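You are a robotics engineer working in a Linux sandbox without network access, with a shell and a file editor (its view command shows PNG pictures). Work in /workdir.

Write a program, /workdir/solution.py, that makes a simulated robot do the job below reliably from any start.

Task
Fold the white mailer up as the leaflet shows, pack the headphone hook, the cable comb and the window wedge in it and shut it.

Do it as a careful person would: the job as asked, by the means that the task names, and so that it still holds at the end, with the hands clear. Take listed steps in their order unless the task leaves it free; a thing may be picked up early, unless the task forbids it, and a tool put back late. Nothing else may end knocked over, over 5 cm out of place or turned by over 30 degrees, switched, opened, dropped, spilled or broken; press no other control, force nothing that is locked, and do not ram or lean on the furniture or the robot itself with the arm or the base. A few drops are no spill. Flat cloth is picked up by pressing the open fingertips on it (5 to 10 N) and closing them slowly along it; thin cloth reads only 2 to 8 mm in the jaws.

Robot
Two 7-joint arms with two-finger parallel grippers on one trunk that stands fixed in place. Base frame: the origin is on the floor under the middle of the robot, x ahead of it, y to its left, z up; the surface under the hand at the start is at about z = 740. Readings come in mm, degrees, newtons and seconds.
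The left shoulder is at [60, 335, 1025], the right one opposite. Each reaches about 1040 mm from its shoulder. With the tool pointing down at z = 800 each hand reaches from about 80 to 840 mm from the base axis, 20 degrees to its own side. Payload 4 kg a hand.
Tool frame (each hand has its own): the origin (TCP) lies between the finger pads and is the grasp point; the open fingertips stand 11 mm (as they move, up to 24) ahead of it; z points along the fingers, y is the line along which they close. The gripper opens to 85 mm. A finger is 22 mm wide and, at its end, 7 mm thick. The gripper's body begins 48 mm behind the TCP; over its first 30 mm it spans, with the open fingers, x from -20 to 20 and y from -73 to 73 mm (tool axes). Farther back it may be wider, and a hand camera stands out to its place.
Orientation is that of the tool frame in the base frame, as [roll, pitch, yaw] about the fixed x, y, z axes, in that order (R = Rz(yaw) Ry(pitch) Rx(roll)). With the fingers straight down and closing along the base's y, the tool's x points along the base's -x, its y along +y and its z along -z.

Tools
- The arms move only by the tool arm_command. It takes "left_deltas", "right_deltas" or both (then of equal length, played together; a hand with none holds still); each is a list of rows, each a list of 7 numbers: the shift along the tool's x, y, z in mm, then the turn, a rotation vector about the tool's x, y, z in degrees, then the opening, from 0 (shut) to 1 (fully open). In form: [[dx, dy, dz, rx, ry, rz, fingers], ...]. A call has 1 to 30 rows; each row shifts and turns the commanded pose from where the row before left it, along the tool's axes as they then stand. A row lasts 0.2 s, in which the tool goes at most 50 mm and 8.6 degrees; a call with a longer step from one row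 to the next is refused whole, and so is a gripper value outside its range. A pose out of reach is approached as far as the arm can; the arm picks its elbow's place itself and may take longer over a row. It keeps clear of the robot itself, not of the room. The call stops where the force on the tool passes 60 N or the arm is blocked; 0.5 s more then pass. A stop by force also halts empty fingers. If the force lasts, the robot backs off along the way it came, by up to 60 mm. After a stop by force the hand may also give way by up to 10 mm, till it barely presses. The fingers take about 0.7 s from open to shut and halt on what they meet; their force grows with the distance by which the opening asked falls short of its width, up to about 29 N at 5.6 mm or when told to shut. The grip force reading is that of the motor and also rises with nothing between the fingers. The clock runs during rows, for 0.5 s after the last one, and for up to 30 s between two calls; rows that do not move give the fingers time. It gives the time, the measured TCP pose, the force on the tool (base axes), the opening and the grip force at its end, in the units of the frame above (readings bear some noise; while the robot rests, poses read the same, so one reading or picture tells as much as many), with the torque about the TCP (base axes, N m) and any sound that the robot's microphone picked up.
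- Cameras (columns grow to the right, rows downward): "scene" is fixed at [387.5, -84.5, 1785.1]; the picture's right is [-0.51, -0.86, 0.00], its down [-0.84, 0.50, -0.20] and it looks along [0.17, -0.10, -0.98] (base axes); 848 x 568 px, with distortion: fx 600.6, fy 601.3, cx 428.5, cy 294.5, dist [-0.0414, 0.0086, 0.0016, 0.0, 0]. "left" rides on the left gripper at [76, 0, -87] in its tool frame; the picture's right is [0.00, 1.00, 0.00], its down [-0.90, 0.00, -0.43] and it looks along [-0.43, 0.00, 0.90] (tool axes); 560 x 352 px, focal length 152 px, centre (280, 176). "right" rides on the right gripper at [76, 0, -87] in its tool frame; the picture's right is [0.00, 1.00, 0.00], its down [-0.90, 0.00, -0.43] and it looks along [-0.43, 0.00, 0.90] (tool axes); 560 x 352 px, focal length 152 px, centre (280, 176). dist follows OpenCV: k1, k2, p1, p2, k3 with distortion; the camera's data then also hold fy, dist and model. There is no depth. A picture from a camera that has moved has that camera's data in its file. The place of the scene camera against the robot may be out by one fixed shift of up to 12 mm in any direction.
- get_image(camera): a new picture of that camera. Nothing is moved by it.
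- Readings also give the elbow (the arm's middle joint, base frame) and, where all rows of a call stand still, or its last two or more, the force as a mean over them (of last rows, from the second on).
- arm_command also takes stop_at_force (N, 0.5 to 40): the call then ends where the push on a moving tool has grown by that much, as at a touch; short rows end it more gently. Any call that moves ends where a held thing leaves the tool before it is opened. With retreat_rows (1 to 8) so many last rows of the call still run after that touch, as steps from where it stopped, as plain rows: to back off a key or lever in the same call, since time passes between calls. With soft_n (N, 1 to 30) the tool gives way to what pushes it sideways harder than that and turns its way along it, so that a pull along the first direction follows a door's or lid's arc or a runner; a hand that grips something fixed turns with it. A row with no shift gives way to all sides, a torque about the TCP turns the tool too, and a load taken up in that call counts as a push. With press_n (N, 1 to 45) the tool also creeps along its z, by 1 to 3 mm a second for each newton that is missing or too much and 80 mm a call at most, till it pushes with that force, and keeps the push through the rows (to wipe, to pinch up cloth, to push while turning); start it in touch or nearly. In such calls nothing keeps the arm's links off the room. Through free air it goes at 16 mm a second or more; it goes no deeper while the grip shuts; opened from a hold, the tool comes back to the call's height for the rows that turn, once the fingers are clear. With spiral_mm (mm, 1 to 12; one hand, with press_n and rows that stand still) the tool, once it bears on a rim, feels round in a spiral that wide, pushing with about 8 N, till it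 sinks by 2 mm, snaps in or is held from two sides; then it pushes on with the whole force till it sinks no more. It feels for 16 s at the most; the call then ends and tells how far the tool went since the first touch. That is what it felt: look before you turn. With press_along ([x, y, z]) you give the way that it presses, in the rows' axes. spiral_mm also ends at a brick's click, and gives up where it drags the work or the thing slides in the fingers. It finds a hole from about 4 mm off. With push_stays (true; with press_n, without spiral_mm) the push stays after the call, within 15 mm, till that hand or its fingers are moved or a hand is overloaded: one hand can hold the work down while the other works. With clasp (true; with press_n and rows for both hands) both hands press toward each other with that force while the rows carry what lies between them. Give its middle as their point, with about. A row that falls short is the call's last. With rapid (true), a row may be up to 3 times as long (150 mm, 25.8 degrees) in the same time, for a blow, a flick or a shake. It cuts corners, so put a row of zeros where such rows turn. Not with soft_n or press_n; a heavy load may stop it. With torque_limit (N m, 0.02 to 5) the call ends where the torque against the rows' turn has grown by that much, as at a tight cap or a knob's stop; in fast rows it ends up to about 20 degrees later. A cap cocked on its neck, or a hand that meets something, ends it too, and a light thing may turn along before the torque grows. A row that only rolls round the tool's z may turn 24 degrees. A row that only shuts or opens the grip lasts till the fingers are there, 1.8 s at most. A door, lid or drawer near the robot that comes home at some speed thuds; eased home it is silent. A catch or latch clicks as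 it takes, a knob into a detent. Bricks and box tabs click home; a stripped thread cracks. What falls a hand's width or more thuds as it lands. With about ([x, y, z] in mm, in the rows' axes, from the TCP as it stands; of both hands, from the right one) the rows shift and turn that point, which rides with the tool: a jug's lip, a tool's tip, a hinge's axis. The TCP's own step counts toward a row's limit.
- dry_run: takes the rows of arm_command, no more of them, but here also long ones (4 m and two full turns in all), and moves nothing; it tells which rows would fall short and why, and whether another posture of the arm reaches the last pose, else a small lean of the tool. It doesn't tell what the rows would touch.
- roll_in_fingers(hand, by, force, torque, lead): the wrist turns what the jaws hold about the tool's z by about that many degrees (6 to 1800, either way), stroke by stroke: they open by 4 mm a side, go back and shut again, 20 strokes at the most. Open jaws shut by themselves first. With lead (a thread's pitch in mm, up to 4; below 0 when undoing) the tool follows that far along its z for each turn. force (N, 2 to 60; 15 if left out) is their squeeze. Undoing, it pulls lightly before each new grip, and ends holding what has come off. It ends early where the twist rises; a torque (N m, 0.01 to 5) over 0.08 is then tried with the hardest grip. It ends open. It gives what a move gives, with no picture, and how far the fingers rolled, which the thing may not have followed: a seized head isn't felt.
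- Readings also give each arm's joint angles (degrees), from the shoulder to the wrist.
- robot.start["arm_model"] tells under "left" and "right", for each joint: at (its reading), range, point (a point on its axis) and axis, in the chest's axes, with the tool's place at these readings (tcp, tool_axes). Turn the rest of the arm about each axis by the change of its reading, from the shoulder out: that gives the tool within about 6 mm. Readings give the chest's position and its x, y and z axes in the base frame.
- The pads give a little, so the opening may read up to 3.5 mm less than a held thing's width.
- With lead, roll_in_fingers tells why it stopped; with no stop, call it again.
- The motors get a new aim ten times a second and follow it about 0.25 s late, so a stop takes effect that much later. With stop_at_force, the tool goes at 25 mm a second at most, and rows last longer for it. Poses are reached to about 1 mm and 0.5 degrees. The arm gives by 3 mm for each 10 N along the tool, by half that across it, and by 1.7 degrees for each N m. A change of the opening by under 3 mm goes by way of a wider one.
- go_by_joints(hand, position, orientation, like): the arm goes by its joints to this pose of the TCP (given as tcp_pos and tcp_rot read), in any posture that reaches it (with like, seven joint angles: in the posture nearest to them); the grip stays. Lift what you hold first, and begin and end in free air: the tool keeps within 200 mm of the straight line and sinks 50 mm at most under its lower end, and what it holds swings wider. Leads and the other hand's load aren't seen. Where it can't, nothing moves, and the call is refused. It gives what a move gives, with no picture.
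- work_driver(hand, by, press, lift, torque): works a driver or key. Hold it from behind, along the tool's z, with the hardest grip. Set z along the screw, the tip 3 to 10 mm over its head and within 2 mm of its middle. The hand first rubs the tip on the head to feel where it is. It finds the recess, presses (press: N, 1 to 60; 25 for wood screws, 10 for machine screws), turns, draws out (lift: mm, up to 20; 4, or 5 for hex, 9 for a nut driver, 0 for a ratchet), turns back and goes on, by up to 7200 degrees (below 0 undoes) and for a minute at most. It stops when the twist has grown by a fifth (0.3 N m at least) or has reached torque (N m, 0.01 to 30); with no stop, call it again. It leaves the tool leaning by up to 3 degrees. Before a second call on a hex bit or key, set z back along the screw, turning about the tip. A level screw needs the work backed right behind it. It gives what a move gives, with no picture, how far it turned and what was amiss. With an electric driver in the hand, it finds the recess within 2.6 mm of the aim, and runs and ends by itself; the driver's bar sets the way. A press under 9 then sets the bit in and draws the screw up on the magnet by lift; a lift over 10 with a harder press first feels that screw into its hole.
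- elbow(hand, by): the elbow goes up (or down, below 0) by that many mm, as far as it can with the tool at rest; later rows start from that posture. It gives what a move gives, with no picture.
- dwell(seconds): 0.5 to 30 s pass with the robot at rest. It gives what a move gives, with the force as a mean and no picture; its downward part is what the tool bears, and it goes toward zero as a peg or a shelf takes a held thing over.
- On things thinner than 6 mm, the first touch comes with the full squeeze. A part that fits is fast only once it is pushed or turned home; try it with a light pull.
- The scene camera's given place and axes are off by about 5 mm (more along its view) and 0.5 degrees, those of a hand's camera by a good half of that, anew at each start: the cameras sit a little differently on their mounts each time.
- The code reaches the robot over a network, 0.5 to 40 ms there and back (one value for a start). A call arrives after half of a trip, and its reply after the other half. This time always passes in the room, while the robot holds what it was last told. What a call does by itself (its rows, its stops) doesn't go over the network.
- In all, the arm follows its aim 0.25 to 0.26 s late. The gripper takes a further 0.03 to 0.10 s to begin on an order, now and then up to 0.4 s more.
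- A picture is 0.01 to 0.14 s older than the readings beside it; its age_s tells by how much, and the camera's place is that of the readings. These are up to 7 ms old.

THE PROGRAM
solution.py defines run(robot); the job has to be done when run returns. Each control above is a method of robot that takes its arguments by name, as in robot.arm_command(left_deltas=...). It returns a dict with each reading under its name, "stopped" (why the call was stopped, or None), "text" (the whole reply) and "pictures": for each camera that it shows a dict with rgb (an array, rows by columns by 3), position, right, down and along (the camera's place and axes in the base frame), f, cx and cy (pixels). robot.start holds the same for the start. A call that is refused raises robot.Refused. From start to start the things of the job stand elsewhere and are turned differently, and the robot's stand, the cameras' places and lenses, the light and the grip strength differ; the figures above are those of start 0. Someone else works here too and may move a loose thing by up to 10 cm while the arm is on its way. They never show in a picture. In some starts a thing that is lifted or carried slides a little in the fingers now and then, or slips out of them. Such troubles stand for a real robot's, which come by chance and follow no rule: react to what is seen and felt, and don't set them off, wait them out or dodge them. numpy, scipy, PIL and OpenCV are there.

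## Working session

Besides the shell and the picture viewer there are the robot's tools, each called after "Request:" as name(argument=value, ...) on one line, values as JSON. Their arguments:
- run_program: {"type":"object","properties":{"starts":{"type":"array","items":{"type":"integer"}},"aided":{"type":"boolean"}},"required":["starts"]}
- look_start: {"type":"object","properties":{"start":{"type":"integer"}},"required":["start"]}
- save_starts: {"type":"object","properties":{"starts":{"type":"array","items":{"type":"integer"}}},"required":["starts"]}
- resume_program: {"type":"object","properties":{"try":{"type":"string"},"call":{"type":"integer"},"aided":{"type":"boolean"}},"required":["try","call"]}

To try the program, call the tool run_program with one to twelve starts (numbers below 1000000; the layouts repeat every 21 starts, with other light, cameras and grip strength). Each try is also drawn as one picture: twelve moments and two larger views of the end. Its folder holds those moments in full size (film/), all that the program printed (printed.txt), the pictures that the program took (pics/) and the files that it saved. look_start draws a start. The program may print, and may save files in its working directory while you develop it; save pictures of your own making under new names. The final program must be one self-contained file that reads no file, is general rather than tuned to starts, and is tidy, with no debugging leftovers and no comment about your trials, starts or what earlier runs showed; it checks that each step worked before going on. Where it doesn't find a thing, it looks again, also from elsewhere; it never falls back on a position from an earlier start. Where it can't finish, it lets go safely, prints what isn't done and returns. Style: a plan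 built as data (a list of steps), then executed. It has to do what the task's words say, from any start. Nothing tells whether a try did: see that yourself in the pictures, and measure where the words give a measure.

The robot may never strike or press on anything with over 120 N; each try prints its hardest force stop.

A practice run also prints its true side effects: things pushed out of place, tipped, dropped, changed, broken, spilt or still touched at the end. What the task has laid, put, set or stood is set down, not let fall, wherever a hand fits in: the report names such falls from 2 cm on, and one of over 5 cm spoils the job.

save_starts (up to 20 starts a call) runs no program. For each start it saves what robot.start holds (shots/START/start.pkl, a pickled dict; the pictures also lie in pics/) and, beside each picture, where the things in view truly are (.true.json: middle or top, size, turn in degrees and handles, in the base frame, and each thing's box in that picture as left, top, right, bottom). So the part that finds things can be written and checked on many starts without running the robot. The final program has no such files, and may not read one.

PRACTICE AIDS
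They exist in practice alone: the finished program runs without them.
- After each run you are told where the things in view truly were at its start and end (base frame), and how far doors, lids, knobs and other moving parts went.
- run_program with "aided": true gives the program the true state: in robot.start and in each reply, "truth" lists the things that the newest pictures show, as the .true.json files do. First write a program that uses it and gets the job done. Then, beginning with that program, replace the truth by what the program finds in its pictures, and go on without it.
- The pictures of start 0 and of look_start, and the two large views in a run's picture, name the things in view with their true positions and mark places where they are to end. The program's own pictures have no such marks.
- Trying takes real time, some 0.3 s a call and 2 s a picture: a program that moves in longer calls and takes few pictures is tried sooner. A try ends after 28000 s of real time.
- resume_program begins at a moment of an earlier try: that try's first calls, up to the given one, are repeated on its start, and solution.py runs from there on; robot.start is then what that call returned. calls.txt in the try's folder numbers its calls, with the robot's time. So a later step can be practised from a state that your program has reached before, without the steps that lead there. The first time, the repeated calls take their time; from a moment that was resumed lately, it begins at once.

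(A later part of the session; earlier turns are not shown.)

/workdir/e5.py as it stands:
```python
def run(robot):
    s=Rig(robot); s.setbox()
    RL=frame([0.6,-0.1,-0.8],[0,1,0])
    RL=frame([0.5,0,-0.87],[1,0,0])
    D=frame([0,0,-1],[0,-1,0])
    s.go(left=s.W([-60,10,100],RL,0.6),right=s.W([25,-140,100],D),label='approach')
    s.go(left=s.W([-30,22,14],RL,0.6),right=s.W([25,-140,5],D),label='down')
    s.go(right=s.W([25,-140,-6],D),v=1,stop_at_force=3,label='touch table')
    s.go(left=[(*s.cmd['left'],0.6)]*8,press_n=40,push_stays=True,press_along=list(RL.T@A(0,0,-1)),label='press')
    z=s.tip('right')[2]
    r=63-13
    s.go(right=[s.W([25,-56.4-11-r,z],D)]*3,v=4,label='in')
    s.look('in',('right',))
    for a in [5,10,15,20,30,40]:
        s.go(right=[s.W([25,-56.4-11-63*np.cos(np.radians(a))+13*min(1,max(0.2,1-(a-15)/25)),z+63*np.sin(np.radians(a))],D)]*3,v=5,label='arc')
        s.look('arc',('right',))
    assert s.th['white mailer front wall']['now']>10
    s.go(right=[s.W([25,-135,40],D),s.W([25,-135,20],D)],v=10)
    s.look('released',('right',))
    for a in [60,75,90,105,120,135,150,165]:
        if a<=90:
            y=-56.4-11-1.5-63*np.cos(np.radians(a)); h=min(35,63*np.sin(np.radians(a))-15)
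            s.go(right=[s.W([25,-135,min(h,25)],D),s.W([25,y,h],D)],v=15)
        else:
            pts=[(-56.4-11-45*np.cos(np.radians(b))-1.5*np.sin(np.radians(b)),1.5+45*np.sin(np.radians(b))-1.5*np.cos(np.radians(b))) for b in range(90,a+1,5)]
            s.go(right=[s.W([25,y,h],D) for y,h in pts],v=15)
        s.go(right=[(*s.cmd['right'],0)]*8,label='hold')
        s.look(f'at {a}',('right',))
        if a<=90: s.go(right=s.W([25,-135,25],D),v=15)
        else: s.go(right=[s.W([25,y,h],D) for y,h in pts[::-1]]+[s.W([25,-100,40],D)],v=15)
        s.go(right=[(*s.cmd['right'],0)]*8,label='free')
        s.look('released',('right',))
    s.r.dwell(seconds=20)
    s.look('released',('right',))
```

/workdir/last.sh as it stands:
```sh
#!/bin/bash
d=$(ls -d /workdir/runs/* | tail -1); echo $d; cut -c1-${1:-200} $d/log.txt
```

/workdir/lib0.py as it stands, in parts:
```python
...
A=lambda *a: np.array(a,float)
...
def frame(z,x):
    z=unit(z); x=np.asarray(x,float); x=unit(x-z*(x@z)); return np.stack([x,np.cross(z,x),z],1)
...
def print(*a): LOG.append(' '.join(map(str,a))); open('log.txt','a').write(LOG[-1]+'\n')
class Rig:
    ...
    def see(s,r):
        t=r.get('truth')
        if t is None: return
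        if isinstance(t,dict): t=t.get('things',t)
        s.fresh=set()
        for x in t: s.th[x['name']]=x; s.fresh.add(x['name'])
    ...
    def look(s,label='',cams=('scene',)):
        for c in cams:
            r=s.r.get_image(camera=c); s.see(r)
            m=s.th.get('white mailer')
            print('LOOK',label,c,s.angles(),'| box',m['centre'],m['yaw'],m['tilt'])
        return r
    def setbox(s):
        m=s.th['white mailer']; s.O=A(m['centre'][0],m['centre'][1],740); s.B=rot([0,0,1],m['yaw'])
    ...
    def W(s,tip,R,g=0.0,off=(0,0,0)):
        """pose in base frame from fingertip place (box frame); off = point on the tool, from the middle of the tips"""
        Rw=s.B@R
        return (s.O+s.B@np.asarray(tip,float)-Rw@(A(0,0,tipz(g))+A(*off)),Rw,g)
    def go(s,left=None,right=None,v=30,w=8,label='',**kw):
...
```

Request:
run_program(starts=[9], aided=true)

```text
start 9: the program crashed; ended at 20 s after 18 calls; force stops 0; side effects: od mailer is still touched; picture: runs/011_start9/film.png
truly, at the start (base frame, mm): white mailer middle [506.0, 53.0, 741.0], turned -90.0 degrees; headphone hook middle [598.0, -248.0, 748.0], turned 156.0 degrees; white mailer inside top [510.0, 53.0, 743.0], turned -90.0 degrees; cable comb middle [725.0, 258.0, 748.0], turned -5.0 degrees; window wedge middle [635.0, -130.0, 748.0], turned 28.0 degrees; white mailer left front ear middle [419.0, 168.0, 741.0], turned to -0.0 degrees (shut 90.0, open 0.0); white mailer right inner wall middle [507.0, -141.0, 741.0], turned to 0.0 degrees (shut 90.0, open 0.0); white mailer left outer wall middle [505.0, 178.0, 741.0], turned to -0.0 degrees (shut 90.0, open 0.0); white mailer front wall middle [418.0, 53.0, 741.0], turned to 0.0 degrees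 (shut 90.0, open 0.0); white mailer left wall top middle [505.0, 213.0, 741.0], turned to 0.0 degrees (shut 90.0, open 0.0); white mailer right wall top middle [507.0, -107.0, 741.0], turned to 0.0 degrees (shut 90.0, open 0.0); white mailer left inner wall middle [505.0, 247.0, 741.0], turned to 0.0 degrees (shut 90.0, open 0.0); white mailer right outer wall middle [507.0, -72.0, 741.0], turned to -0.0 degrees (shut 90.0, open 0.0); white mailer left back ear middle [592.0, 169.0, 741.0], turned to 0.0 degrees (shut 90.0, open 0.0); white mailer right front ear middle [420.0, -62.0, 741.0], turned to -0.0 degrees (shut 90.0, open 0.0); white mailer back wall middle [594.0, 54.0, 741.0], turned to -0.0 degrees (shut 90.0, open 0.0)
truly, at the end (base frame, mm): white mailer middle [511.0, 53.0, 741.0], turned -89.0 degrees; headphone hook middle [598.0, -248.0, 748.0], turned 156.0 degrees; white mailer inside top [515.0, 53.0, 743.0], turned -89.0 degrees; cable comb middle [725.0, 258.0, 748.0], turned -5.0 degrees; window wedge middle [635.0, -130.0, 748.0], turned 28.0 degrees; white mailer front wall middle [424.0, 51.0, 742.0], turned to 1.2 degrees (shut 90.0, open 0.0); white mailer back wall middle [600.0, 55.0, 742.0], turned to 0.1 degrees (shut 90.0, open 0.0); white mailer left outer wall middle [509.0, 178.0, 742.0], turned to 0.8 degrees (shut 90.0, open 0.0); white mailer left back ear middle [596.0, 170.0, 742.0], turned to 0.0 degrees (shut 90.0, open 0.0); white mailer right front ear middle [427.0, -64.0, 742.0], turned to 0.3 degrees (shut 90.0, open 0.0); white mailer left wall top middle [508.0, 213.0, 742.0], turned to -0.0 degrees (shut 90.0, open 0.0); white mailer left front ear middle [423.0, 166.0, 742.0], turned to 0.0 degrees (shut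 90.0, open 0.0); white mailer left inner wall middle [508.0, 247.0, 743.0], turned to -0.0 degrees (shut 90.0, open 0.0); white mailer lid middle [686.0, 56.0, 742.0], turned to -0.2 degrees (shut 90.0, open 0.0); white mailer right outer wall middle [514.0, -72.0, 742.0], turned to 0.3 degrees (shut 90.0, open 0.0); white mailer right back ear middle [600.0, -60.0, 742.0], turned to 0.1 degrees (shut 90.0, open 0.0)
truly, parts that move: white mailer left front ear turns from 90 (shut) to 0 (open) degrees: -0 at the start, -0 to -0 on the way, 0 at the end; white mailer right inner wall turns from 90 (shut) to 0 (open) degrees: 0 at the start, 0 to 0 on the way, 0 at the end; white mailer left outer wall turns from 90 (shut) to 0 (open) degrees: -0 at the start, -0 to 0.8 on the way, 0.8 at the end; white mailer front wall turns from 90 (shut) to 0 (open) degrees: 0 at the start, 0 to 17 on the way, 1.2 at the end; white mailer left wall top turns from 90 (shut) to 0 (open) degrees: 0 at the start, 0 to 0 on the way, -0 at the end; white mailer right wall top turns from 90 (shut) to 0 (open) degrees: 0 at the start, 0 to 0 on the way, 0 at the end; white mailer left inner wall turns from 90 (shut) to 0 (open) degrees: 0 at the start, 0 to 0 on the way, -0 at the end; white mailer right outer wall turns from 90 (shut) to 0 (open) degrees: -0 at the start, -0 to 0.3 on the way, 0.3 at the end
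Traceback (most recent call last):
  File "solution.py", line 103, in run
    assert s.th['white mailer front wall']['now']>10
           ^^^^^^^^^^^^^^^^^^^^^^^^^^^^^^^^^^^^^^^^^
AssertionError
```

```bash
cd /workdir; ./last.sh 130 | grep -E "LOOK|hold|press| in |arc" | sed -e 's/B=.*|//' 
```

```text
3 touch table t=7.9 (3.5) | R tip[  25.6 -140.1   -0.3] err[ 0.6 -0.1  5.7] F[0.4 0.3 1.1] g0.0 stopped in row 8 (right hand):
4 press t=10.1 (3.8) | L tip[-29.   23.9   7.3] err[ 1.5  2.1 -7.7] F[-3.6 -6.4 39.9] g56.7
5 in t=12.2 (5.4) | R tip[  26.2 -125.2   -0.1] err[ 1.1 -7.5  0.2] F[ 2.2 -9.5  3.4] g0.0
LOOK in right F=0  box [511.0, 53.0, 741.0] -89.0 0
6 arc t=13.5 (3.8) | R tip[  26.6 -125.1    2.7] err[ 1.4 -7.5 -2.5] F[ 3.5 -9.5  0.1] g0.0
LOOK arc right F=3  box [511.0, 53.0, 741.0] -89.0 0
7 arc t=14.9 (3.5) | R tip[  26.3 -124.5    7.2] err[ 1.1 -7.7 -3.4] F[  2.8 -10.6  -0.6] g0.0
LOOK arc right F=7  box [511.0, 53.0, 741.0] -89.0 0
8 arc t=16.2 (3.1) | R tip[  26.3 -123.2   12.6] err[ 1.1 -7.5 -3.4] F[  4.1 -10.   -2.4] g0.0
LOOK arc right F=12  box [511.0, 53.0, 741.0] -89.0 0
9 arc t=17.5 (3.2) | R tip[  26.4 -122.2   18. ] err[ 1.2 -5.7 -3.2] F[ 2.4 -6.7 -2.5] g0.0
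LOOK arc right F=17  box [511.0, 53.0, 741.0] -89.0 0
10 arc t=18.9 (3.1) | R tip[  24.1 -117.5   30.6] err[-0.9 -0.7 -0.6] F[ 0.1 -0.8 -0.3] g0.0
LOOK arc right F=1  box [511.0, 53.0, 741.0] -89.0 0
11 arc t=20.2 (2.4) | R tip[  23.7 -113.8   39.3] err[-1.3 -0.7 -0.9] F[ 0.3  0.4 -0.3] g0.0
LOOK arc right F=1  box [511.0, 53.0, 741.0] -89.0 0
```

```bash
cd /workdir; python3 - <<'E'
s=open('e5.py').read()
a=s.index("    s.look('in'"); b=s.index("    assert")
s=s[:a]+"""    s.go(right=[s.W([25,-56.4-11-63*np.cos(np.radians(a))+14,z+min(63*np.sin(np.radians(a)),33)],D) for a in range(5,51,5)],v=8,label='arc')
    s.look('arc',('right',))
"""+s[b:]
s=s.replace("    for a in [60,75","    s.setbox()\n    for a in [60,75")
open('e5.py','w').write(s)
E
cat lib0.py e5.py > solution.py
```

```text
(no output)
```

Request:
run_program(starts=[9], aided=true)

```text
start 9: the program crashed; ended at 14 s after 7 calls; force stops 1, the hardest at 60 N; side effects: od mailer is still touched; picture: runs/012_start9/film.png
truly, at the start (base frame, mm): white mailer middle [506.0, 53.0, 741.0], turned -90.0 degrees; headphone hook middle [598.0, -248.0, 748.0], turned 156.0 degrees; white mailer inside top [510.0, 53.0, 743.0], turned -90.0 degrees; cable comb middle [725.0, 258.0, 748.0], turned -5.0 degrees; window wedge middle [635.0, -130.0, 748.0], turned 28.0 degrees; white mailer left front ear middle [419.0, 168.0, 741.0], turned to -0.0 degrees (shut 90.0, open 0.0); white mailer right inner wall middle [507.0, -141.0, 741.0], turned to 0.0 degrees (shut 90.0, open 0.0); white mailer left outer wall middle [505.0, 178.0, 741.0], turned to -0.0 degrees (shut 90.0, open 0.0); white mailer front wall middle [418.0, 53.0, 741.0], turned to 0.0 degrees (shut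 90.0, open 0.0); white mailer left wall top middle [505.0, 213.0, 741.0], turned to 0.0 degrees (shut 90.0, open 0.0); white mailer right wall top middle [507.0, -107.0, 741.0], turned to 0.0 degrees (shut 90.0, open 0.0); white mailer left inner wall middle [505.0, 247.0, 741.0], turned to 0.0 degrees (shut 90.0, open 0.0); white mailer right outer wall middle [507.0, -72.0, 741.0], turned to -0.0 degrees (shut 90.0, open 0.0); white mailer left back ear middle [592.0, 169.0, 741.0], turned to 0.0 degrees (shut 90.0, open 0.0); white mailer right front ear middle [420.0, -62.0, 741.0], turned to -0.0 degrees (shut 90.0, open 0.0); white mailer back wall middle [594.0, 54.0, 741.0], turned to -0.0 degrees (shut 90.0, open 0.0)
truly, at the end (base frame, mm): white mailer middle [518.0, 53.0, 741.0], turned -88.0 degrees; headphone hook middle [598.0, -248.0, 748.0], turned 156.0 degrees; white mailer inside top [522.0, 53.0, 743.0], turned -88.0 degrees; cable comb middle [725.0, 258.0, 748.0], turned -5.0 degrees; window wedge middle [635.0, -130.0, 748.0], turned 28.0 degrees; white mailer front wall middle [430.0, 50.0, 742.0], turned to 0.8 degrees (shut 90.0, open 0.0); white mailer back wall middle [606.0, 57.0, 741.0], turned to 0.0 degrees (shut 90.0, open 0.0); white mailer left outer wall middle [513.0, 178.0, 742.0], turned to 0.1 degrees (shut 90.0, open 0.0); white mailer left back ear middle [600.0, 171.0, 742.0], turned to 0.2 degrees (shut 90.0, open 0.0); white mailer right front ear middle [436.0, -65.0, 742.0], turned to 0.3 degrees (shut 90.0, open 0.0); white mailer left wall top middle [511.0, 213.0, 742.0], turned to -0.1 degrees (shut 90.0, open 0.0); white mailer left front ear middle [427.0, 165.0, 742.0], turned to 0.0 degrees (shut 90.0,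 open 0.0); white mailer left inner wall middle [510.0, 247.0, 742.0], turned to -0.1 degrees (shut 90.0, open 0.0); white mailer right outer wall middle [523.0, -72.0, 742.0], turned to 0.1 degrees (shut 90.0, open 0.0); white mailer lid middle [692.0, 60.0, 742.0], turned to -0.0 degrees (shut 90.0, open 0.0); white mailer right back ear middle [609.0, -58.0, 742.0], turned to 0.3 degrees (shut 90.0, open 0.0)
truly, parts that move: white mailer left front ear turns from 90 (shut) to 0 (open) degrees: -0 at the start, -0 to -0 on the way, 0 at the end; white mailer right inner wall turns from 90 (shut) to 0 (open) degrees: 0 at the start, 0 to 0 on the way, 0 at the end; white mailer left outer wall turns from 90 (shut) to 0 (open) degrees: -0 at the start, -0 to 0.8 on the way, 0.1 at the end; white mailer front wall turns from 90 (shut) to 0 (open) degrees: 0 at the start, 0 to 0.8 on the way, 0.8 at the end; white mailer left wall top turns from 90 (shut) to 0 (open) degrees: 0 at the start, -0.1 to 0 on the way, -0.1 at the end; white mailer right wall top turns from 90 (shut) to 0 (open) degrees: 0 at the start, 0 to 0 on the way, 0 at the end; white mailer left inner wall turns from 90 (shut) to 0 (open) degrees: 0 at the start, -0.1 to 0 on the way, -0.1 at the end; white mailer right outer wall turns from 90 (shut) to 0 (open) degrees: -0 at the start, -0 to 0.5 on the way, 0.1 at the end
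Traceback (most recent call last):
  File "solution.py", line 101, in run
    assert s.th['white mailer front wall']['now']>10
           ^^^^^^^^^^^^^^^^^^^^^^^^^^^^^^^^^^^^^^^^^
AssertionError
```

```bash
cd /workdir; ./last.sh 130 | grep -E "LOOK|hold|press| in |arc" | sed -e 's/B=.*|//' -e 's/err[^F]*//'
```

```text
3 touch table t=7.3 (3.4) | R tip[  25.5 -140.1   -0.2] F[-0.2  0.  -0.2] g0.0 stopped in row 9 (right hand):
4 press t=9.5 (6.7) | L tip[-28.9  23.6   7.3] F[-4.5 -4.9 39.3] g56.5
5 in t=11.5 (5.8) | R tip[  26.  -124.4   -0. ] F[-0.7 -0.8 -0.2] g0.0 stops so far: 1, the hardest at 60 N st
6 arc t=14.2 (6.3) | R tip[ 24.4 -93.8  31.6] F[ 0.5  0.5 -0.3] g0.0 stops so far: 1, the hardest at 60 N
LOOK arc right F=1  box [518.0, 53.0, 741.0] -88.0 0
```

```bash
cd /workdir; python3 - <<'E'
s=open('e5.py').read()
s=s.replace("RL=frame([0.5,0,-0.87],[1,0,0])","RL=frame([0.45,-0.35,-0.82],[0,1,0])")
s=s.replace("s.W([-60,10,100],RL,0.6)","s.W([-20,60,100],RL,0)").replace("s.W([-30,22,14],RL,0.6)","s.W([22,42,14],RL,0)").replace("[(*s.cmd['left'],0.6)]*8,press_n=40","[(*s.cmd['left'],0)]*8,press_n=25")
s=s.replace("r=63-13","r=63-10").replace("+14,z+","+12,z+")
s=s.replace("    s.setbox()\n    for a in [60","    s.go(left=[(s.cmd['left'][0]+A(0,0,15),s.cmd['left'][1],0),s.W([-60,40,25],RL),s.W([-60,40,12],RL)]); s.go(left=[(*s.cmd['left'],0)]*8,press_n=25,push_stays=True,press_along=list(RL.T@A(0,0,-1)),label='press')\n    s.look('',('right',)); s.setbox()\n    for a in [60").replace("[25,y,h]","[60,y,h]").replace("[25,-135","[60,-135").replace("[25,-100","[60,-100")
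open('e5.py','w').write(s)
E
cat lib0.py e5.py > solution.py
```

```text
(no output)
```

Request:
run_program(starts=[9], aided=true)

```text
start 9: the program ran to its end; ended at 116 s after 62 calls; force stops 0; side effects: od mailer is still touched; picture: runs/013_start9/film.png
truly, at the start (base frame, mm): white mailer middle [506.0, 53.0, 741.0], turned -90.0 degrees; headphone hook middle [598.0, -248.0, 748.0], turned 156.0 degrees; white mailer inside top [510.0, 53.0, 743.0], turned -90.0 degrees; cable comb middle [725.0, 258.0, 748.0], turned -5.0 degrees; window wedge middle [635.0, -130.0, 748.0], turned 28.0 degrees; white mailer left front ear middle [419.0, 168.0, 741.0], turned to -0.0 degrees (shut 90.0, open 0.0); white mailer right inner wall middle [507.0, -141.0, 741.0], turned to 0.0 degrees (shut 90.0, open 0.0); white mailer left outer wall middle [505.0, 178.0, 741.0], turned to -0.0 degrees (shut 90.0, open 0.0); white mailer front wall middle [418.0, 53.0, 741.0], turned to 0.0 degrees (shut 90.0, open 0.0); white mailer left wall top middle [505.0, 213.0, 741.0], turned to 0.0 degrees (shut 90.0, open 0.0); white mailer right wall top middle [507.0, -107.0, 741.0], turned to 0.0 degrees (shut 90.0, open 0.0); white mailer left inner wall middle [505.0, 247.0, 741.0], turned to 0.0 degrees (shut 90.0, open 0.0); white mailer right outer wall middle [507.0, -72.0, 741.0], turned to -0.0 degrees (shut 90.0, open 0.0); white mailer left back ear middle [592.0, 169.0, 741.0], turned to 0.0 degrees (shut 90.0, open 0.0); white mailer right front ear middle [420.0, -62.0, 741.0], turned to -0.0 degrees (shut 90.0, open 0.0); white mailer back wall middle [594.0, 54.0, 741.0], turned to -0.0 degrees (shut 90.0, open 0.0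)
truly, at the end (base frame, mm): white mailer middle [509.0, 85.0, 741.0], turned -91.0 degrees; headphone hook middle [598.0, -248.0, 748.0], turned 156.0 degrees; white mailer inside top [513.0, 85.0, 743.0], turned -91.0 degrees; cable comb middle [725.0, 258.0, 748.0], turned -5.0 degrees; window wedge middle [635.0, -130.0, 748.0], turned 28.0 degrees; white mailer back wall middle [597.0, 83.0, 741.0], turned to 0.0 degrees (shut 90.0, open 0.0); white mailer right front ear middle [421.0, -28.0, 747.0], turned to 0.0 degrees (shut 90.0, open 0.0); white mailer front wall middle [422.0, 87.0, 747.0], turned to 10.8 degrees (shut 90.0, open 0.0); white mailer left back ear middle [598.0, 198.0, 742.0], turned to 0.3 degrees (shut 90.0, open 0.0); white mailer left outer wall middle [512.0, 210.0, 742.0], turned to 0.1 degrees (shut 90.0, open 0.0); white mailer left wall top middle [512.0, 245.0, 742.0], turned to -0.0 degrees (shut 90.0, open 0.0); white mailer right outer wall middle [507.0, -40.0, 742.0], turned to 0.1 degrees (shut 90.0, open 0.0); white mailer lid middle [684.0, 82.0, 742.0], turned to -0.0 degrees (shut 90.0, open 0.0); white mailer left lid wing middle [686.0, 187.0, 742.0], turned to 0.1 degrees (shut 90.0, open 0.0); white mailer left front ear middle [425.0, 202.0, 747.0], turned to -0.0 degrees (shut 90.0, open 0.0); white mailer right wall top middle [506.0, -75.0, 742.0], turned to -0.0 degrees (shut 90.0, open 0.0)
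truly, parts that move: white mailer left front ear turns from 90 (shut) to 0 (open) degrees: -0 at the start, -0 to -0 on the way, -0 at the end; white mailer right inner wall turns from 90 (shut) to 0 (open) degrees: 0 at the start, 0 to 0 on the way, 0 at the end; white mailer left outer wall turns from 90 (shut) to 0 (open) degrees: -0 at the start, -0 to 0.6 on the way, 0.1 at the end; white mailer front wall turns from 90 (shut) to 0 (open) degrees: 0 at the start, -0.1 to 33.5 on the way, 10.8 at the end; white mailer left wall top turns from 90 (shut) to 0 (open) degrees: 0 at the start, 0 to 0 on the way, -0 at the end; white mailer right wall top turns from 90 (shut) to 0 (open) degrees: 0 at the start, 0 to 0 on the way, -0 at the end; white mailer left inner wall turns from 90 (shut) to 0 (open) degrees: 0 at the start, 0 to 0 on the way, 0 at the end; white mailer right outer wall turns from 90 (shut) to 0 (open) degrees: -0 at the start, -0 to 0.7 on the way, 0.1 at the end
```

```bash
cd /workdir; ./last.sh 130 | grep -E "LOOK|hold|press| in |arc" | sed -e 's/B=.*|//' -e 's/err[^F]*//'
```

```text
3 touch table t=8.4 (3.8) | R tip[  25.  -140.1   -0.2] F[-0.1  0.1 -0.3] g0.0 stopped in row 7 (right hand):
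4 press t=10.5 (5.0) | L tip[19.2 43.1  6.3] F[-6.4 -6.6 24.5] g0.0
5 in t=12.5 (5.2) | R tip[  24.5 -124.8    0.8] F[-0.3 -6.8  0.6] g0.0
6 arc t=15.0 (9.1) | R tip[  22.6 -107.5   35.5] F[ -0.3 -17.1   6.1] g0.0
LOOK arc right F=34  box [518.0, 52.0, 741.0] -90.0 0
LOOK released right F=11  box [518.0, 52.0, 742.0] -90.0 0
9 press t=20.8 (5.9) | L tip[-57.8  41.1   5.9] F[-0.3 -3.4 24.5] g0.0
LOOK  right F=11  box [509.0, 85.0, 741.0] -91.0 0
11 hold t=24.6 (4.3) | R tip[  59.1 -101.9   35.6] F[0.2 0.2 0.1] g0.0
LOOK at 60 right F=11  box [509.0, 85.0, 741.0] -91.0 0
LOOK released right F=11  box [509.0, 85.0, 741.0] -91.0 0
15 hold t=31.5 (4.5) | R tip[ 60.3 -86.2  35. ] F[ 0.7 -1.2  0.8] g0.0
LOOK at 75 right F=11  box [509.0, 85.0, 741.0] -91.0 0
LOOK released right F=11  box [509.0, 85.0, 741.0] -91.0 0
19 hold t=38.9 (5.1) | R tip[ 59.1 -70.2  35.5] F[-0.3  0.5 -0.6] g0.0
LOOK at 90 right F=11  box [509.0, 85.0, 741.0] -91.0 0
LOOK released right F=11  box [509.0, 85.0, 741.0] -91.0 0
23 hold t=46.8 (4.7) | R tip[ 58.3 -57.8  45.9] F[ 0.1 -0.9 -0.4] g0.0
LOOK at 105 right F=11  box [509.0, 85.0, 741.0] -91.0 0
LOOK released right F=11  box [509.0, 85.0, 741.0] -91.0 0
27 hold t=55.3 (4.6) | R tip[ 58.4 -46.9  43.2] F[-0.   0.7  0.1] g0.0
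LOOK at 120 right F=11  box [509.0, 85.0, 741.0] -91.0 0
LOOK released right F=11  box [509.0, 85.0, 741.0] -91.0 0
31 hold t=65.0 (5.1) | R tip[ 58.9 -37.4  35.3] F[ 0.4 -0.2  0.8] g0.0
LOOK at 135 right F=11  box [509.0, 85.0, 741.0] -91.0 0
LOOK released right F=11  box [509.0, 85.0, 741.0] -91.0 0
35 hold t=75.9 (4.8) | R tip[ 59.5 -31.4  25.7] F[0.9 0.4 0.4] g0.0
LOOK at 150 right F=11  box [509.0, 85.0, 741.0] -91.0 0
LOOK released right F=11  box [509.0, 85.0, 741.0] -91.0 0
39 hold t=88.8 (4.8) | R tip[ 59.5 -24.8  15.4] F[ 0.2  0.2 -0.3] g0.0
LOOK at 165 right F=11  box [509.0, 85.0, 741.0] -91.0 0
LOOK released right F=11  box [509.0, 85.0, 741.0] -91.0 0
LOOK released right F=11  box [509.0, 85.0, 741.0] -91.0 0
```

```bash
cd /workdir
cat > e6.py <<'E'
def run(robot):
    s=Rig(robot); s.see(robot.get_image(camera='right')); s.setbox()
    D=frame([0,0,-1],[0,-1,0]); U=25
    def pt(a):
        c,n=np.cos(np.radians(a)),np.sin(np.radians(a))
        if a<=90: return s.W([U,-56.4-11-63*c-1.5*n+6*c,max(2,min(63*n-10,45))],D)
        return s.W([U,-56.4-11-50*c-1.5*n,1.5+50*n-1.5*c-5*n],D)
    for a in [60,90,110,130,150,170]:
        a0=s.th['white mailer front wall']['now']
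        s.go(right=[pt(b) for b in np.linspace(a0,a,int((a-a0)/6)+2)],v=15)
        s.go(right=[(*s.cmd['right'],0)]*6,label='hold')
        s.look(f'at {a}',('right',))
        s.go(right=[pt(b) for b in np.linspace(a,max(10,a*0.6-30),12)],v=15)
        s.look('released',('right',)); s.setbox()
    s.r.dwell(seconds=20)
    s.look('released',('right',))
E
cat lib0.py e6.py > solution.py; cat runs/013_start9/calls.txt | head -12
```

```text
1 5.0 s arm_command
2 6.4 s arm_command
3 8.4 s arm_command
4 10.5 s arm_command
5 12.5 s arm_command
6 15.0 s arm_command
7 15.0 s get_image
8 17.1 s arm_command
9 17.1 s get_image
10 18.7 s arm_command
11 20.8 s arm_command
12 20.8 s get_image
```

Request:
resume_program(try="runs/013_start9", call=7, aided=true)

```text
start 9: the program ran to its end; ended at 85 s after 33 calls; force stops 0; side effects: od mailer is still touched; picture: runs/014_start9/film.png
truly, at the start (base frame, mm): white mailer middle [506.0, 53.0, 741.0], turned -90.0 degrees; headphone hook middle [598.0, -248.0, 748.0], turned 156.0 degrees; white mailer inside top [510.0, 53.0, 743.0], turned -90.0 degrees; cable comb middle [725.0, 258.0, 748.0], turned -5.0 degrees; window wedge middle [635.0, -130.0, 748.0], turned 28.0 degrees; white mailer left front ear middle [419.0, 168.0, 741.0], turned to -0.0 degrees (shut 90.0, open 0.0); white mailer right inner wall middle [507.0, -141.0, 741.0], turned to 0.0 degrees (shut 90.0, open 0.0); white mailer left outer wall middle [505.0, 178.0, 741.0], turned to -0.0 degrees (shut 90.0, open 0.0); white mailer front wall middle [418.0, 53.0, 741.0], turned to 0.0 degrees (shut 90.0, open 0.0); white mailer left wall top middle [505.0, 213.0, 741.0], turned to 0.0 degrees (shut 90.0, open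 0.0); white mailer right wall top middle [507.0, -107.0, 741.0], turned to 0.0 degrees (shut 90.0, open 0.0); white mailer left inner wall middle [505.0, 247.0, 741.0], turned to 0.0 degrees (shut 90.0, open 0.0); white mailer right outer wall middle [507.0, -72.0, 741.0], turned to -0.0 degrees (shut 90.0, open 0.0); white mailer left back ear middle [592.0, 169.0, 741.0], turned to 0.0 degrees (shut 90.0, open 0.0); white mailer right front ear middle [420.0, -62.0, 741.0], turned to -0.0 degrees (shut 90.0, open 0.0); white mailer back wall middle [594.0, 54.0, 741.0], turned to -0.0 degrees (shut 90.0, open 0.0)
truly, at the end (base frame, mm): white mailer middle [542.0, 49.0, 741.0], turned -85.0 degrees; headphone hook middle [598.0, -248.0, 748.0], turned 156.0 degrees; white mailer inside top [546.0, 49.0, 743.0], turned -85.0 degrees; cable comb middle [725.0, 258.0, 748.0], turned -5.0 degrees; window wedge middle [651.0, -132.0, 748.0], turned 22.0 degrees; white mailer front wall middle [487.0, 44.0, 773.0], turned to 93.0 degrees (shut 90.0, open 0.0); white mailer back wall middle [630.0, 56.0, 742.0], turned to 0.1 degrees (shut 90.0, open 0.0); white mailer right front ear middle [480.0, -65.0, 772.0], turned to -41.2 degrees (shut 90.0, open 0.0); white mailer right outer wall middle [552.0, -76.0, 742.0], turned to 0.0 degrees (shut 90.0, open 0.0); white mailer right back ear middle [638.0, -58.0, 742.0], turned to 0.6 degrees (shut 90.0, open 0.0); white mailer left outer wall middle [531.0, 173.0, 742.0], turned to 0.1 degrees (shut 90.0, open 0.0); white mailer left back ear middle [619.0, 171.0, 742.0], turned to 0.6 degrees (shut 90.0, open 0.0); white mailer left front ear middle [462.0, 151.0, 772.0], turned to -41.2 degrees (shut 90.0, open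 0.0); white mailer lid middle [716.0, 64.0, 742.0], turned to -0.2 degrees (shut 90.0, open 0.0); white mailer right wall top middle [555.0, -110.0, 742.0], turned to -0.0 degrees (shut 90.0, open 0.0); white mailer left wall top middle [529.0, 208.0, 742.0], turned to -0.1 degrees (shut 90.0, open 0.0)
truly, parts that move: white mailer left front ear turns from 90 (shut) to 0 (open) degrees: -0 at the start, -78.9 to 0.6 on the way, -41.2 at the end; white mailer right inner wall turns from 90 (shut) to 0 (open) degrees: 0 at the start, 0 to 0 on the way, 0 at the end; white mailer left outer wall turns from 90 (shut) to 0 (open) degrees: -0 at the start, -0 to 0.8 on the way, 0.1 at the end; white mailer front wall turns from 90 (shut) to 0 (open) degrees: 0 at the start, -0.1 to 161.7 on the way, 93 at the end; white mailer left wall top turns from 90 (shut) to 0 (open) degrees: 0 at the start, -0.1 to 0 on the way, -0.1 at the end; white mailer right wall top turns from 90 (shut) to 0 (open) degrees: 0 at the start, -0.1 to 0 on the way, -0 at the end; white mailer left inner wall turns from 90 (shut) to 0 (open) degrees: 0 at the start, 0 to 0 on the way, 0 at the end; white mailer right outer wall turns from 90 (shut) to 0 (open) degrees: -0 at the start, -0 to 0.7 on the way, 0 at the end
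```

```bash
cd /workdir; ./last.sh 130 | grep -E "LOOK|hold|press| in |arc" | sed -e 's/B=.*|//' -e 's/err[^F]*//'
```

```text
2 hold t=18.5 (2.6) | R tip[ 24.1 -95.7  52.7] F[  5.3 -17.7  20.8] g0.0
LOOK at 60 right F=56  box [524.0, 52.0, 741.0] -89.0 0
LOOK released right F=-0  box [524.0, 52.0, 741.0] -89.0 0
5 hold t=27.1 (4.0) | R tip[ 24.9 -53.9  62.9] F[ 3.   1.  27.4] g0.0
LOOK at 90 right F=96  box [531.0, 51.0, 741.0] -88.0 0
LOOK released right F=14  box [531.0, 51.0, 741.0] -88.0 0
8 hold t=35.9 (4.8) | R tip[ 25.5 -34.1  57.8] F[-2.7  5.8 17.7] g0.0
LOOK at 110 right F=115  box [538.0, 50.0, 741.0] -86.0 0
LOOK released right F=26  box [538.0, 50.0, 741.0] -86.0 0
11 hold t=44.9 (5.0) | R tip[ 28.9 -27.4  38.2] F[ 0.4 -3.1  2.1] g0.0
LOOK at 130 right F=134  box [543.0, 49.0, 741.0] -85.0 0
LOOK released right F=73  box [543.0, 49.0, 741.0] -85.0 0
14 hold t=53.0 (4.9) | R tip[ 28.8 -17.2  27.9] F[ 0.4 -8.3  4.8] g0.0
LOOK at 150 right F=153  box [543.0, 49.0, 741.0] -85.0 0
LOOK released right F=85  box [543.0, 49.0, 741.0] -85.0 0
17 hold t=61.6 (5.1) | R tip[ 28.  -13.9  19.8] F[  4.2 -17.7  16.6] g0.0
LOOK at 170 right F=162  box [543.0, 49.0, 741.0] -85.0 0
LOOK released right F=93  box [543.0, 49.0, 741.0] -85.0 0
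LOOK released right F=93  box [542.0, 49.0, 741.0] -85.0 0
```

```bash
cd /workdir; ./last.sh 130 | grep -E "LOOK" | cut -c1-70; python3 -c "
from PIL import Image
import glob
f=sorted(glob.glob('runs/014_start9/pics/*right.png')); print(f)
W=Image.new('RGB',(1120,704))
for i,k in enumerate([-7,-5,-3,-1]): W.paste(Image.open(f[k]),((i%2)*560,(i//2)*352))
W.save('tmp/a.png')"
```

```text
LOOK at 60 right F=56 B=0 eFL=0 eFR=0 eBL=0 eBR=1 OL=1 OR=0 TR=-0 L=-0
LOOK released right F=-0 B=0 eFL=0 eFR=0 eBL=0 eBR=1 OL=1 OR=0 TR=-0 L
LOOK at 90 right F=96 B=0 eFL=0 eFR=0 eBL=1 eBR=1 OL=1 OR=0 TR=-0 L=-0
LOOK released right F=14 B=0 eFL=0 eFR=0 eBL=1 eBR=1 OL=1 OR=0 TR=-0 L
LOOK at 110 right F=115 B=0 eFL=1 eFR=0 eBL=1 eBR=1 OL=0 TL=-0 OR=1 TR
LOOK released right F=26 B=0 eFL=1 eFR=0 eBL=1 eBR=1 OL=0 TL=-0 OR=1 T
LOOK at 130 right F=134 B=0 eFL=-0 eFR=-0 eBL=1 eBR=1 OL=0 TL=-0 OR=0 
LOOK released right F=73 B=0 eFL=-1 eFR=-0 eBL=1 eBR=1 OL=0 TL=-0 OR=0
LOOK at 150 right F=153 B=0 eFL=-52 eFR=-52 eBL=1 eBR=1 OL=0 TL=-0 OR=
LOOK released right F=85 B=0 eFL=-23 eFR=-23 eBL=1 eBR=1 OL=0 TL=-0 OR
LOOK at 170 right F=162 B=0 eFL=-79 eFR=-79 eBL=1 eBR=1 OL=0 TL=-0 OR=
LOOK released right F=93 B=0 eFL=-41 eFR=-41 eBL=1 eBR=1 OL=0 TL=-0 OR
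LOOK released right F=93 B=0 eFL=-41 eFR=-41 eBL=1 eBR=1 OL=0 TL=-0 OR
['runs/014_start9/pics/010_right.png', 'runs/014_start9/pics/011_right.png', 'runs/014_start9/pics/015_right.png', 'runs/014_start9/pics/017_right.png', 'runs/014_start9/pics/021_right.png', 'runs/014_start9/pics/023_right.png', 'runs/014_start9/pics/027_right.png', 'runs/014_start9/pics/029_right.png', 'runs/014_start9/pics/033_right.png', 'runs/014_start9/pics/035_right.png', 'runs/014_start9/pics/039_right.png', 'runs/014_start9/pics/041_right.png', 'runs/014_start9/pics/045_right.png', 'runs/014_start9/pics/047_right.png', 'runs/014_start9/pics/050_right.png']
```

View /workdir/tmp/a.png

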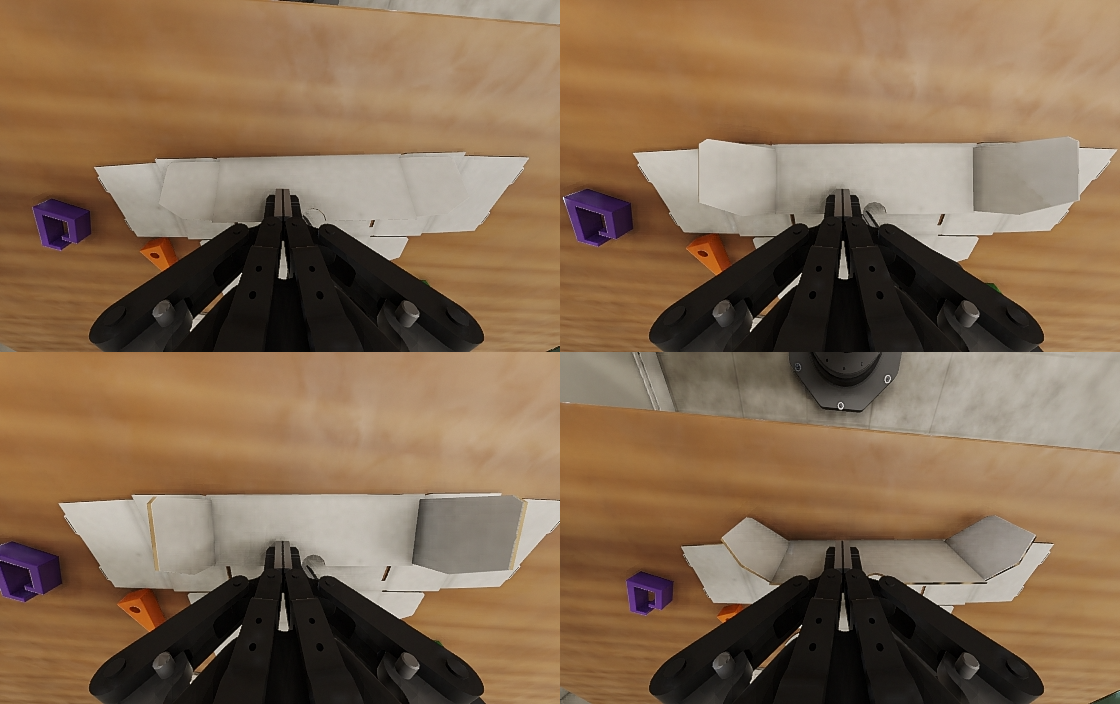

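```bash
cd /workdir
cat > lib1.py <<'E'
import numpy as np, time, pickle
from scipy.spatial.transform import Rotation as Rot
np.set_printoptions(precision=1, suppress=True, linewidth=200)
A=lambda *a: np.array(a,float)
U,V,Z=np.eye(3)
def sin(a): return np.sin(np.radians(a))
def cos(a): return np.cos(np.radians(a))
def unit(v): v=np.asarray(v,float); return v/np.linalg.norm(v)
def frame(z,x):
    z=unit(z); x=np.asarray(x,float); x=unit(x-z*(x@z)); return np.stack([x,np.cross(z,x),z],1)
def rot(axis,deg): return Rot.from_rotvec(unit(axis)*np.radians(deg)).as_matrix()
def upright(cam,lean=None,by=0):
    """fingers down, camera toward cam, wrist leaning toward lean by so many degrees"""
    R=frame(-Z,cam)
    return R if not by else rot(np.cross(Z,lean),by)@R
def tipz(g):
    y=37.0-(85.4-85.4*g)/2
    return 11.0+np.sqrt(57.5**2-y*y)-44.0
def span(a,b,step): return np.linspace(a,b,max(2,int(np.ceil(abs(b-a)/step))+1))
HANDS=('left','right')
NAMES={'front wall':'F','back wall':'B','left front ear':'eFL','right front ear':'eFR','left back ear':'eBL','right back ear':'eBR','left outer wall':'OL','left wall top':'TL','left inner wall':'IL','right outer wall':'OR','right wall top':'TR','right inner wall':'IR','lid':'L','left lid wing':'WL','right lid wing':'WR','tuck flap':'T'}
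def print(*a): open('log.txt','a').write(' '.join(map(str,a))+'\n')
class Rig:
    def __init__(s,robot):
        s.r=robot; s.last=robot.start; s.cmd={}; s.g={}; s.n=0; s.th={}; s.age={}; s.fresh=set()
        for h in HANDS:
            s.cmd[h]=s.meas(h); s.g[h]=float(np.clip(s.last[h+'_gripper_width']/85,0,1)); s.age[h]=1
            if s.g[h]<0.05: s.g[h]=0.0
        s.O=A(0,0,740); s.B=np.eye(3); s.see(robot.start)
    def see(s,r):
        t=r.get('truth')
        if t is None: return
        if isinstance(t,dict): t=t.get('things',t)
        for x in t: s.th[x['name']]=x; s.fresh.add(x['name'])
    def ang(s,k): return s.th['white mailer '+{v:k for k,v in NAMES.items()}[k]]['now']
    def look(s,label='',cams=('left','right'),box=True):
        s.fresh=set()
        for c in cams: s.see(s.r.get_image(camera=c)); s.n+=1
        m=s.th.get('white mailer')
        print(s.n,'LOOK',label,' '.join(f"{v}={s.ang(v):.0f}" for k,v in NAMES.items() if 'white mailer '+k in s.fresh and abs(s.ang(v))>1.5),'| box',m['centre'],m['yaw'],m['tilt'],'' if 'white mailer' in s.fresh else 'STALE','unseen:',','.join(v for k,v in NAMES.items() if 'white mailer '+k not in s.fresh))
        if box: s.setbox()
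    def setbox(s):
        m=s.th['white mailer']; s.O=A(m['centre'][0],m['centre'][1],739.8); s.B=rot(Z,m['yaw'])
    def meas(s,h):
        return A(*s.last[h+'_tcp_pos']),Rot.from_euler('xyz',s.last[h+'_tcp_rot'],degrees=True).as_matrix()
    def tip(s,h,off=(0,0,0)):
        p,R=s.meas(h); return s.B.T@(p+R@(A(*off)+Z*tipz(s.last[h+'_gripper_width']/85.4))-s.O)
    def force(s,h): return s.B.T@A(*s.last[h+'_contact_force'])
    def W(s,tip,R,g=0.0,off=(0,0,0)):
        Rw=s.B@R
        return (s.O+s.B@np.asarray(tip,float)-Rw@(A(0,0,tipz(g))+A(*off)),Rw,g)
    def here(s,h,d=(0,0,0),g=None): return (s.cmd[h][0]+s.B@A(*d),s.cmd[h][1],s.g[h] if g is None else g)
    def go(s,left=None,right=None,v=40,w=8.4,label='',free=False,**kw):
        paths={h:p for h,p in (('left',left),('right',right)) if p is not None}
        paths={h:([p] if isinstance(p,tuple) else p) for h,p in paths.items()}
        n=max(len(p) for p in paths.values())
        cur={h:(*s.cmd[h],s.g[h]) for h in paths}; seq={h:[] for h in paths}
        for i in range(n):
            tg={h:p[min(i,len(p)-1)] for h,p in paths.items()}
            k=1
            for h in paths:
                k=max(k,int(np.ceil(np.linalg.norm(tg[h][0]-cur[h][0])/v-1e-6)),int(np.ceil(np.degrees(Rot.from_matrix(cur[h][1].T@tg[h][1]).magnitude())/w-1e-6)))
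            for h in paths:
                rv=Rot.from_matrix(cur[h][1].T@tg[h][1]).as_rotvec()
                for j in range(1,k+1):
                    f=j/k; seq[h].append((cur[h][0]+(tg[h][0]-cur[h][0])*f,cur[h][1]@Rot.from_rotvec(rv*f).as_matrix(),cur[h][2]+(tg[h][2]-cur[h][2])*f))
                cur[h]=tg[h]
        N=len(next(iter(seq.values())))
        for a in range(0,N,30):
            args={}
            for h in paths:
                p,R=s.cmd[h]; rows=[]
                for q,Q,g in seq[h][a:a+30]:
                    rows.append([*map(float,R.T@(q-p)),*map(float,Rot.from_matrix(R.T@Q).as_rotvec(degrees=True)),float(g)]); p,R=q,Q
                args[h+'_deltas']=rows; s.cmd[h]=(p,R); s.g[h]=g
            t0=time.time()
            s.last=s.r.arm_command(**args,**kw); s.n+=1
            s.report(label,paths,time.time()-t0)
            if 'out of reach' in s.last['text']: raise RuntimeError(s.last['text'])
            if s.last['stopped'] or 'press_n' in kw or 'soft_n' in kw:
                for h in paths:
                    p,R=s.meas(h); F=R.T@A(*s.last[h+'_contact_force'])
                    s.cmd[h]=(p-R@(F*A(.6,.6,.3)),s.cmd[h][1] if 'press_n' in kw and not s.last['stopped'] else R); s.age[h]=0
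            if s.last['stopped']: break
        if free and not s.last['stopped']:
            for h in paths:
                s.age[h]+=1; k=max(0.25,1/s.age[h]); p,R=s.meas(h); c,C=s.cmd[h]
                s.cmd[h]=(c+k*(p-c),C@Rot.from_rotvec(k*Rot.from_matrix(C.T@R).as_rotvec()).as_matrix())
        return s.last
    def do(s,h,path,**kw): return s.go(**{h:path},**kw)
    def along(s,h,d): return list(map(float,s.cmd[h][1].T@s.B@unit(d)))
    def press(s,h,n=25,rows=6):
        s.do(h,[s.here(h)]*rows,press_n=n,push_stays=True,press_along=s.along(h,-Z),label='press')
    def turn(s,h,tip,R,g=0.0):
        """waypoints to a pose, turning about the vertical the way the wrist allows"""
        p1,R1,_=s.W(tip,R,g); p0,R0=s.cmd[h]
        def head(Rm):
            ax=np.cross(Rm[:,2],-Z); n=np.linalg.norm(ax)
            T=rot(ax,np.degrees(np.arccos(np.clip(-Rm[2,2],-1,1)))) if n>1e-6 else np.eye(3)
            x=T@Rm[:,0]; a=np.degrees(np.arctan2(x[1],-x[0]))*(1 if h=='right' else -1)
            return (a+45)%360-45, Rot.from_matrix(T.T).as_rotvec()
        (a0,t0),(a1,t1)=head(R0),head(R1); out=[]
        for f in np.linspace(0,1,int(abs(a1-a0)//40)+2)[1:]:
            a=(a0+f*(a1-a0))*(1 if h=='right' else -1)
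            out.append((p0+f*(p1-p0),Rot.from_rotvec(t0+f*(t1-t0)).as_matrix()@frame(-Z,[-cos(a),sin(a),0]),g))
        return out
    def report(s,label,hands=HANDS,dt=0):
        o=f"{s.n} {label} t={s.last['time_s']:.1f} ({dt:.0f})"
        for h in hands:
            o+=f" | {h[0].upper()} tip{s.tip(h)} e{s.B.T@(s.meas(h)[0]-s.cmd[h][0])} F{s.force(h)} g{s.last[h+'_gripper_width']:.0f}"
        extra=[l for l in s.last['text'].split('\n') if not l.startswith(('left_','right_','time_s','chest','left joints','right joints'))]
        print(o,*[e[:18] if e.startswith('stopped in row') and 'as much' in e else e for e in extra])
E
cat > steps1.py <<'E'
def wallpt(a,r,hinge,out,skin=1.5):
    """point on the outer face of a flap at angle a, r from its crease; out = flat direction"""
    return hinge+out*(r*cos(a)+skin*sin(a))+Z*(r*sin(a)-skin*cos(a))
def front(s):
    H=upright(V,V,25); D=upright(-V,V,2); u=30; hinge=A(u,-56.4,1.5); off=(-11,0,0)
    s.go(left=s.turn('left',[u,35,90],H,.5),right=s.turn('right',[u,-145,90],D),free=True)
    s.go(left=s.W([u,35,14],H,.5),right=s.W([u,-128,5],D,0,off),free=True)
    s.press('left',25)
    s.do('right',s.W([u,-128,-6],D,0,off),v=2,stop_at_force=3,label='table')
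    z=s.tip('right',off)[2]
    s.do('right',s.W([u,-108,z+.3],D,0,off),v=3,stop_at_force=8,label='edge')
    s.do('right',[s.here('right')]*2,press_n=12,press_along=s.along('right',V),label='lean on')
    e=s.tip('right',off); c=s.cmd['right']
    s.do('right',[(c[0]+s.B@A(0,63-63*cos(a),63*sin(a)),c[1],0) for a in span(0,55,5)[1:]],label='arc')
    s.look('arc',('right',),box=False)
    P=upright(-V,-V,20)
    s.do('right',[s.here('right',(0,-35,-12)),s.W([u,-130,14],P,0,off)],free=True)
    s.look('released',('right',))
    for amax,hold in ((132,0),(132,25),(158,0)):
        a0=s.ang('F')
        def pose(a,slack=0):
            tip=wallpt(a,46,hinge,-V); edge=wallpt(a,63,hinge,-V)-17*A(0,-sin(20),cos(20))
            p=tip if a>=70 else edge
            return s.W(p-V*slack,P,0,off)
        s.do('right',[pose(a0,8)]+[pose(a) for a in span(a0,amax,8)],label='over')
        if hold: s.r.dwell(seconds=hold); s.n+=1
        s.look('over',('right',),box=False)
        s.do('right',[pose(a) for a in span(amax,.62*(amax-15)+8,10)]+[pose(.62*(amax-15),15)],free=True)
        s.look('released',('right',))
    s.go(left=[s.here('left',(0,0,25)),s.here('left',(0,0,120))],right=[s.here('right',(0,-15,20)),s.here('right',(0,-15,110))],free=True)
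    s.look('done')
def back(s):
    H=upright(U,-U,20); D=upright(-V,-V,2); u=-30; hinge=A(u,56.4,1.5); off=(11,0,0)
    s.go(left=s.turn('left',[-190,0,130],H,1),right=s.turn('right',[u,300,130],D),free=True)
    s.go(left=s.W([-190,0,14],H,1),right=s.W([u,295,5],D,0,off),free=True)
    s.press('left',25)
    s.do('right',s.W([u,295,-6],D,0,off),v=2,stop_at_force=3,label='table')
    z=s.tip('right',off)[2]
    s.do('right',s.W([u,275,z+.3],D,0,off),v=3,stop_at_force=4,label='edge')
    r=s.tip('right',off)[1]-56.4
    s.do('right',[s.W(hinge+A(0,(r-4)*cos(0),-1.5+z),D,0,off)],label='lean on')
    for a0,a1 in ((0,10),(10,25),(25,45)):
        s.do('right',[s.W(hinge+A(0,(r-4-a/5)*cos(a),(r-4-a/5)*sin(a)-1.5+z),D,0,off) for a in span(a0,a1,2.5)[1:]],label='arc')
        s.look('arc',box=False)
E
cat > main.py <<'E'
def run(robot):
    s=Rig(robot); s.setbox()
    front(s); back(s)
E
cat lib1.py steps1.py main.py > solution.py
```

```text
(no output)
```

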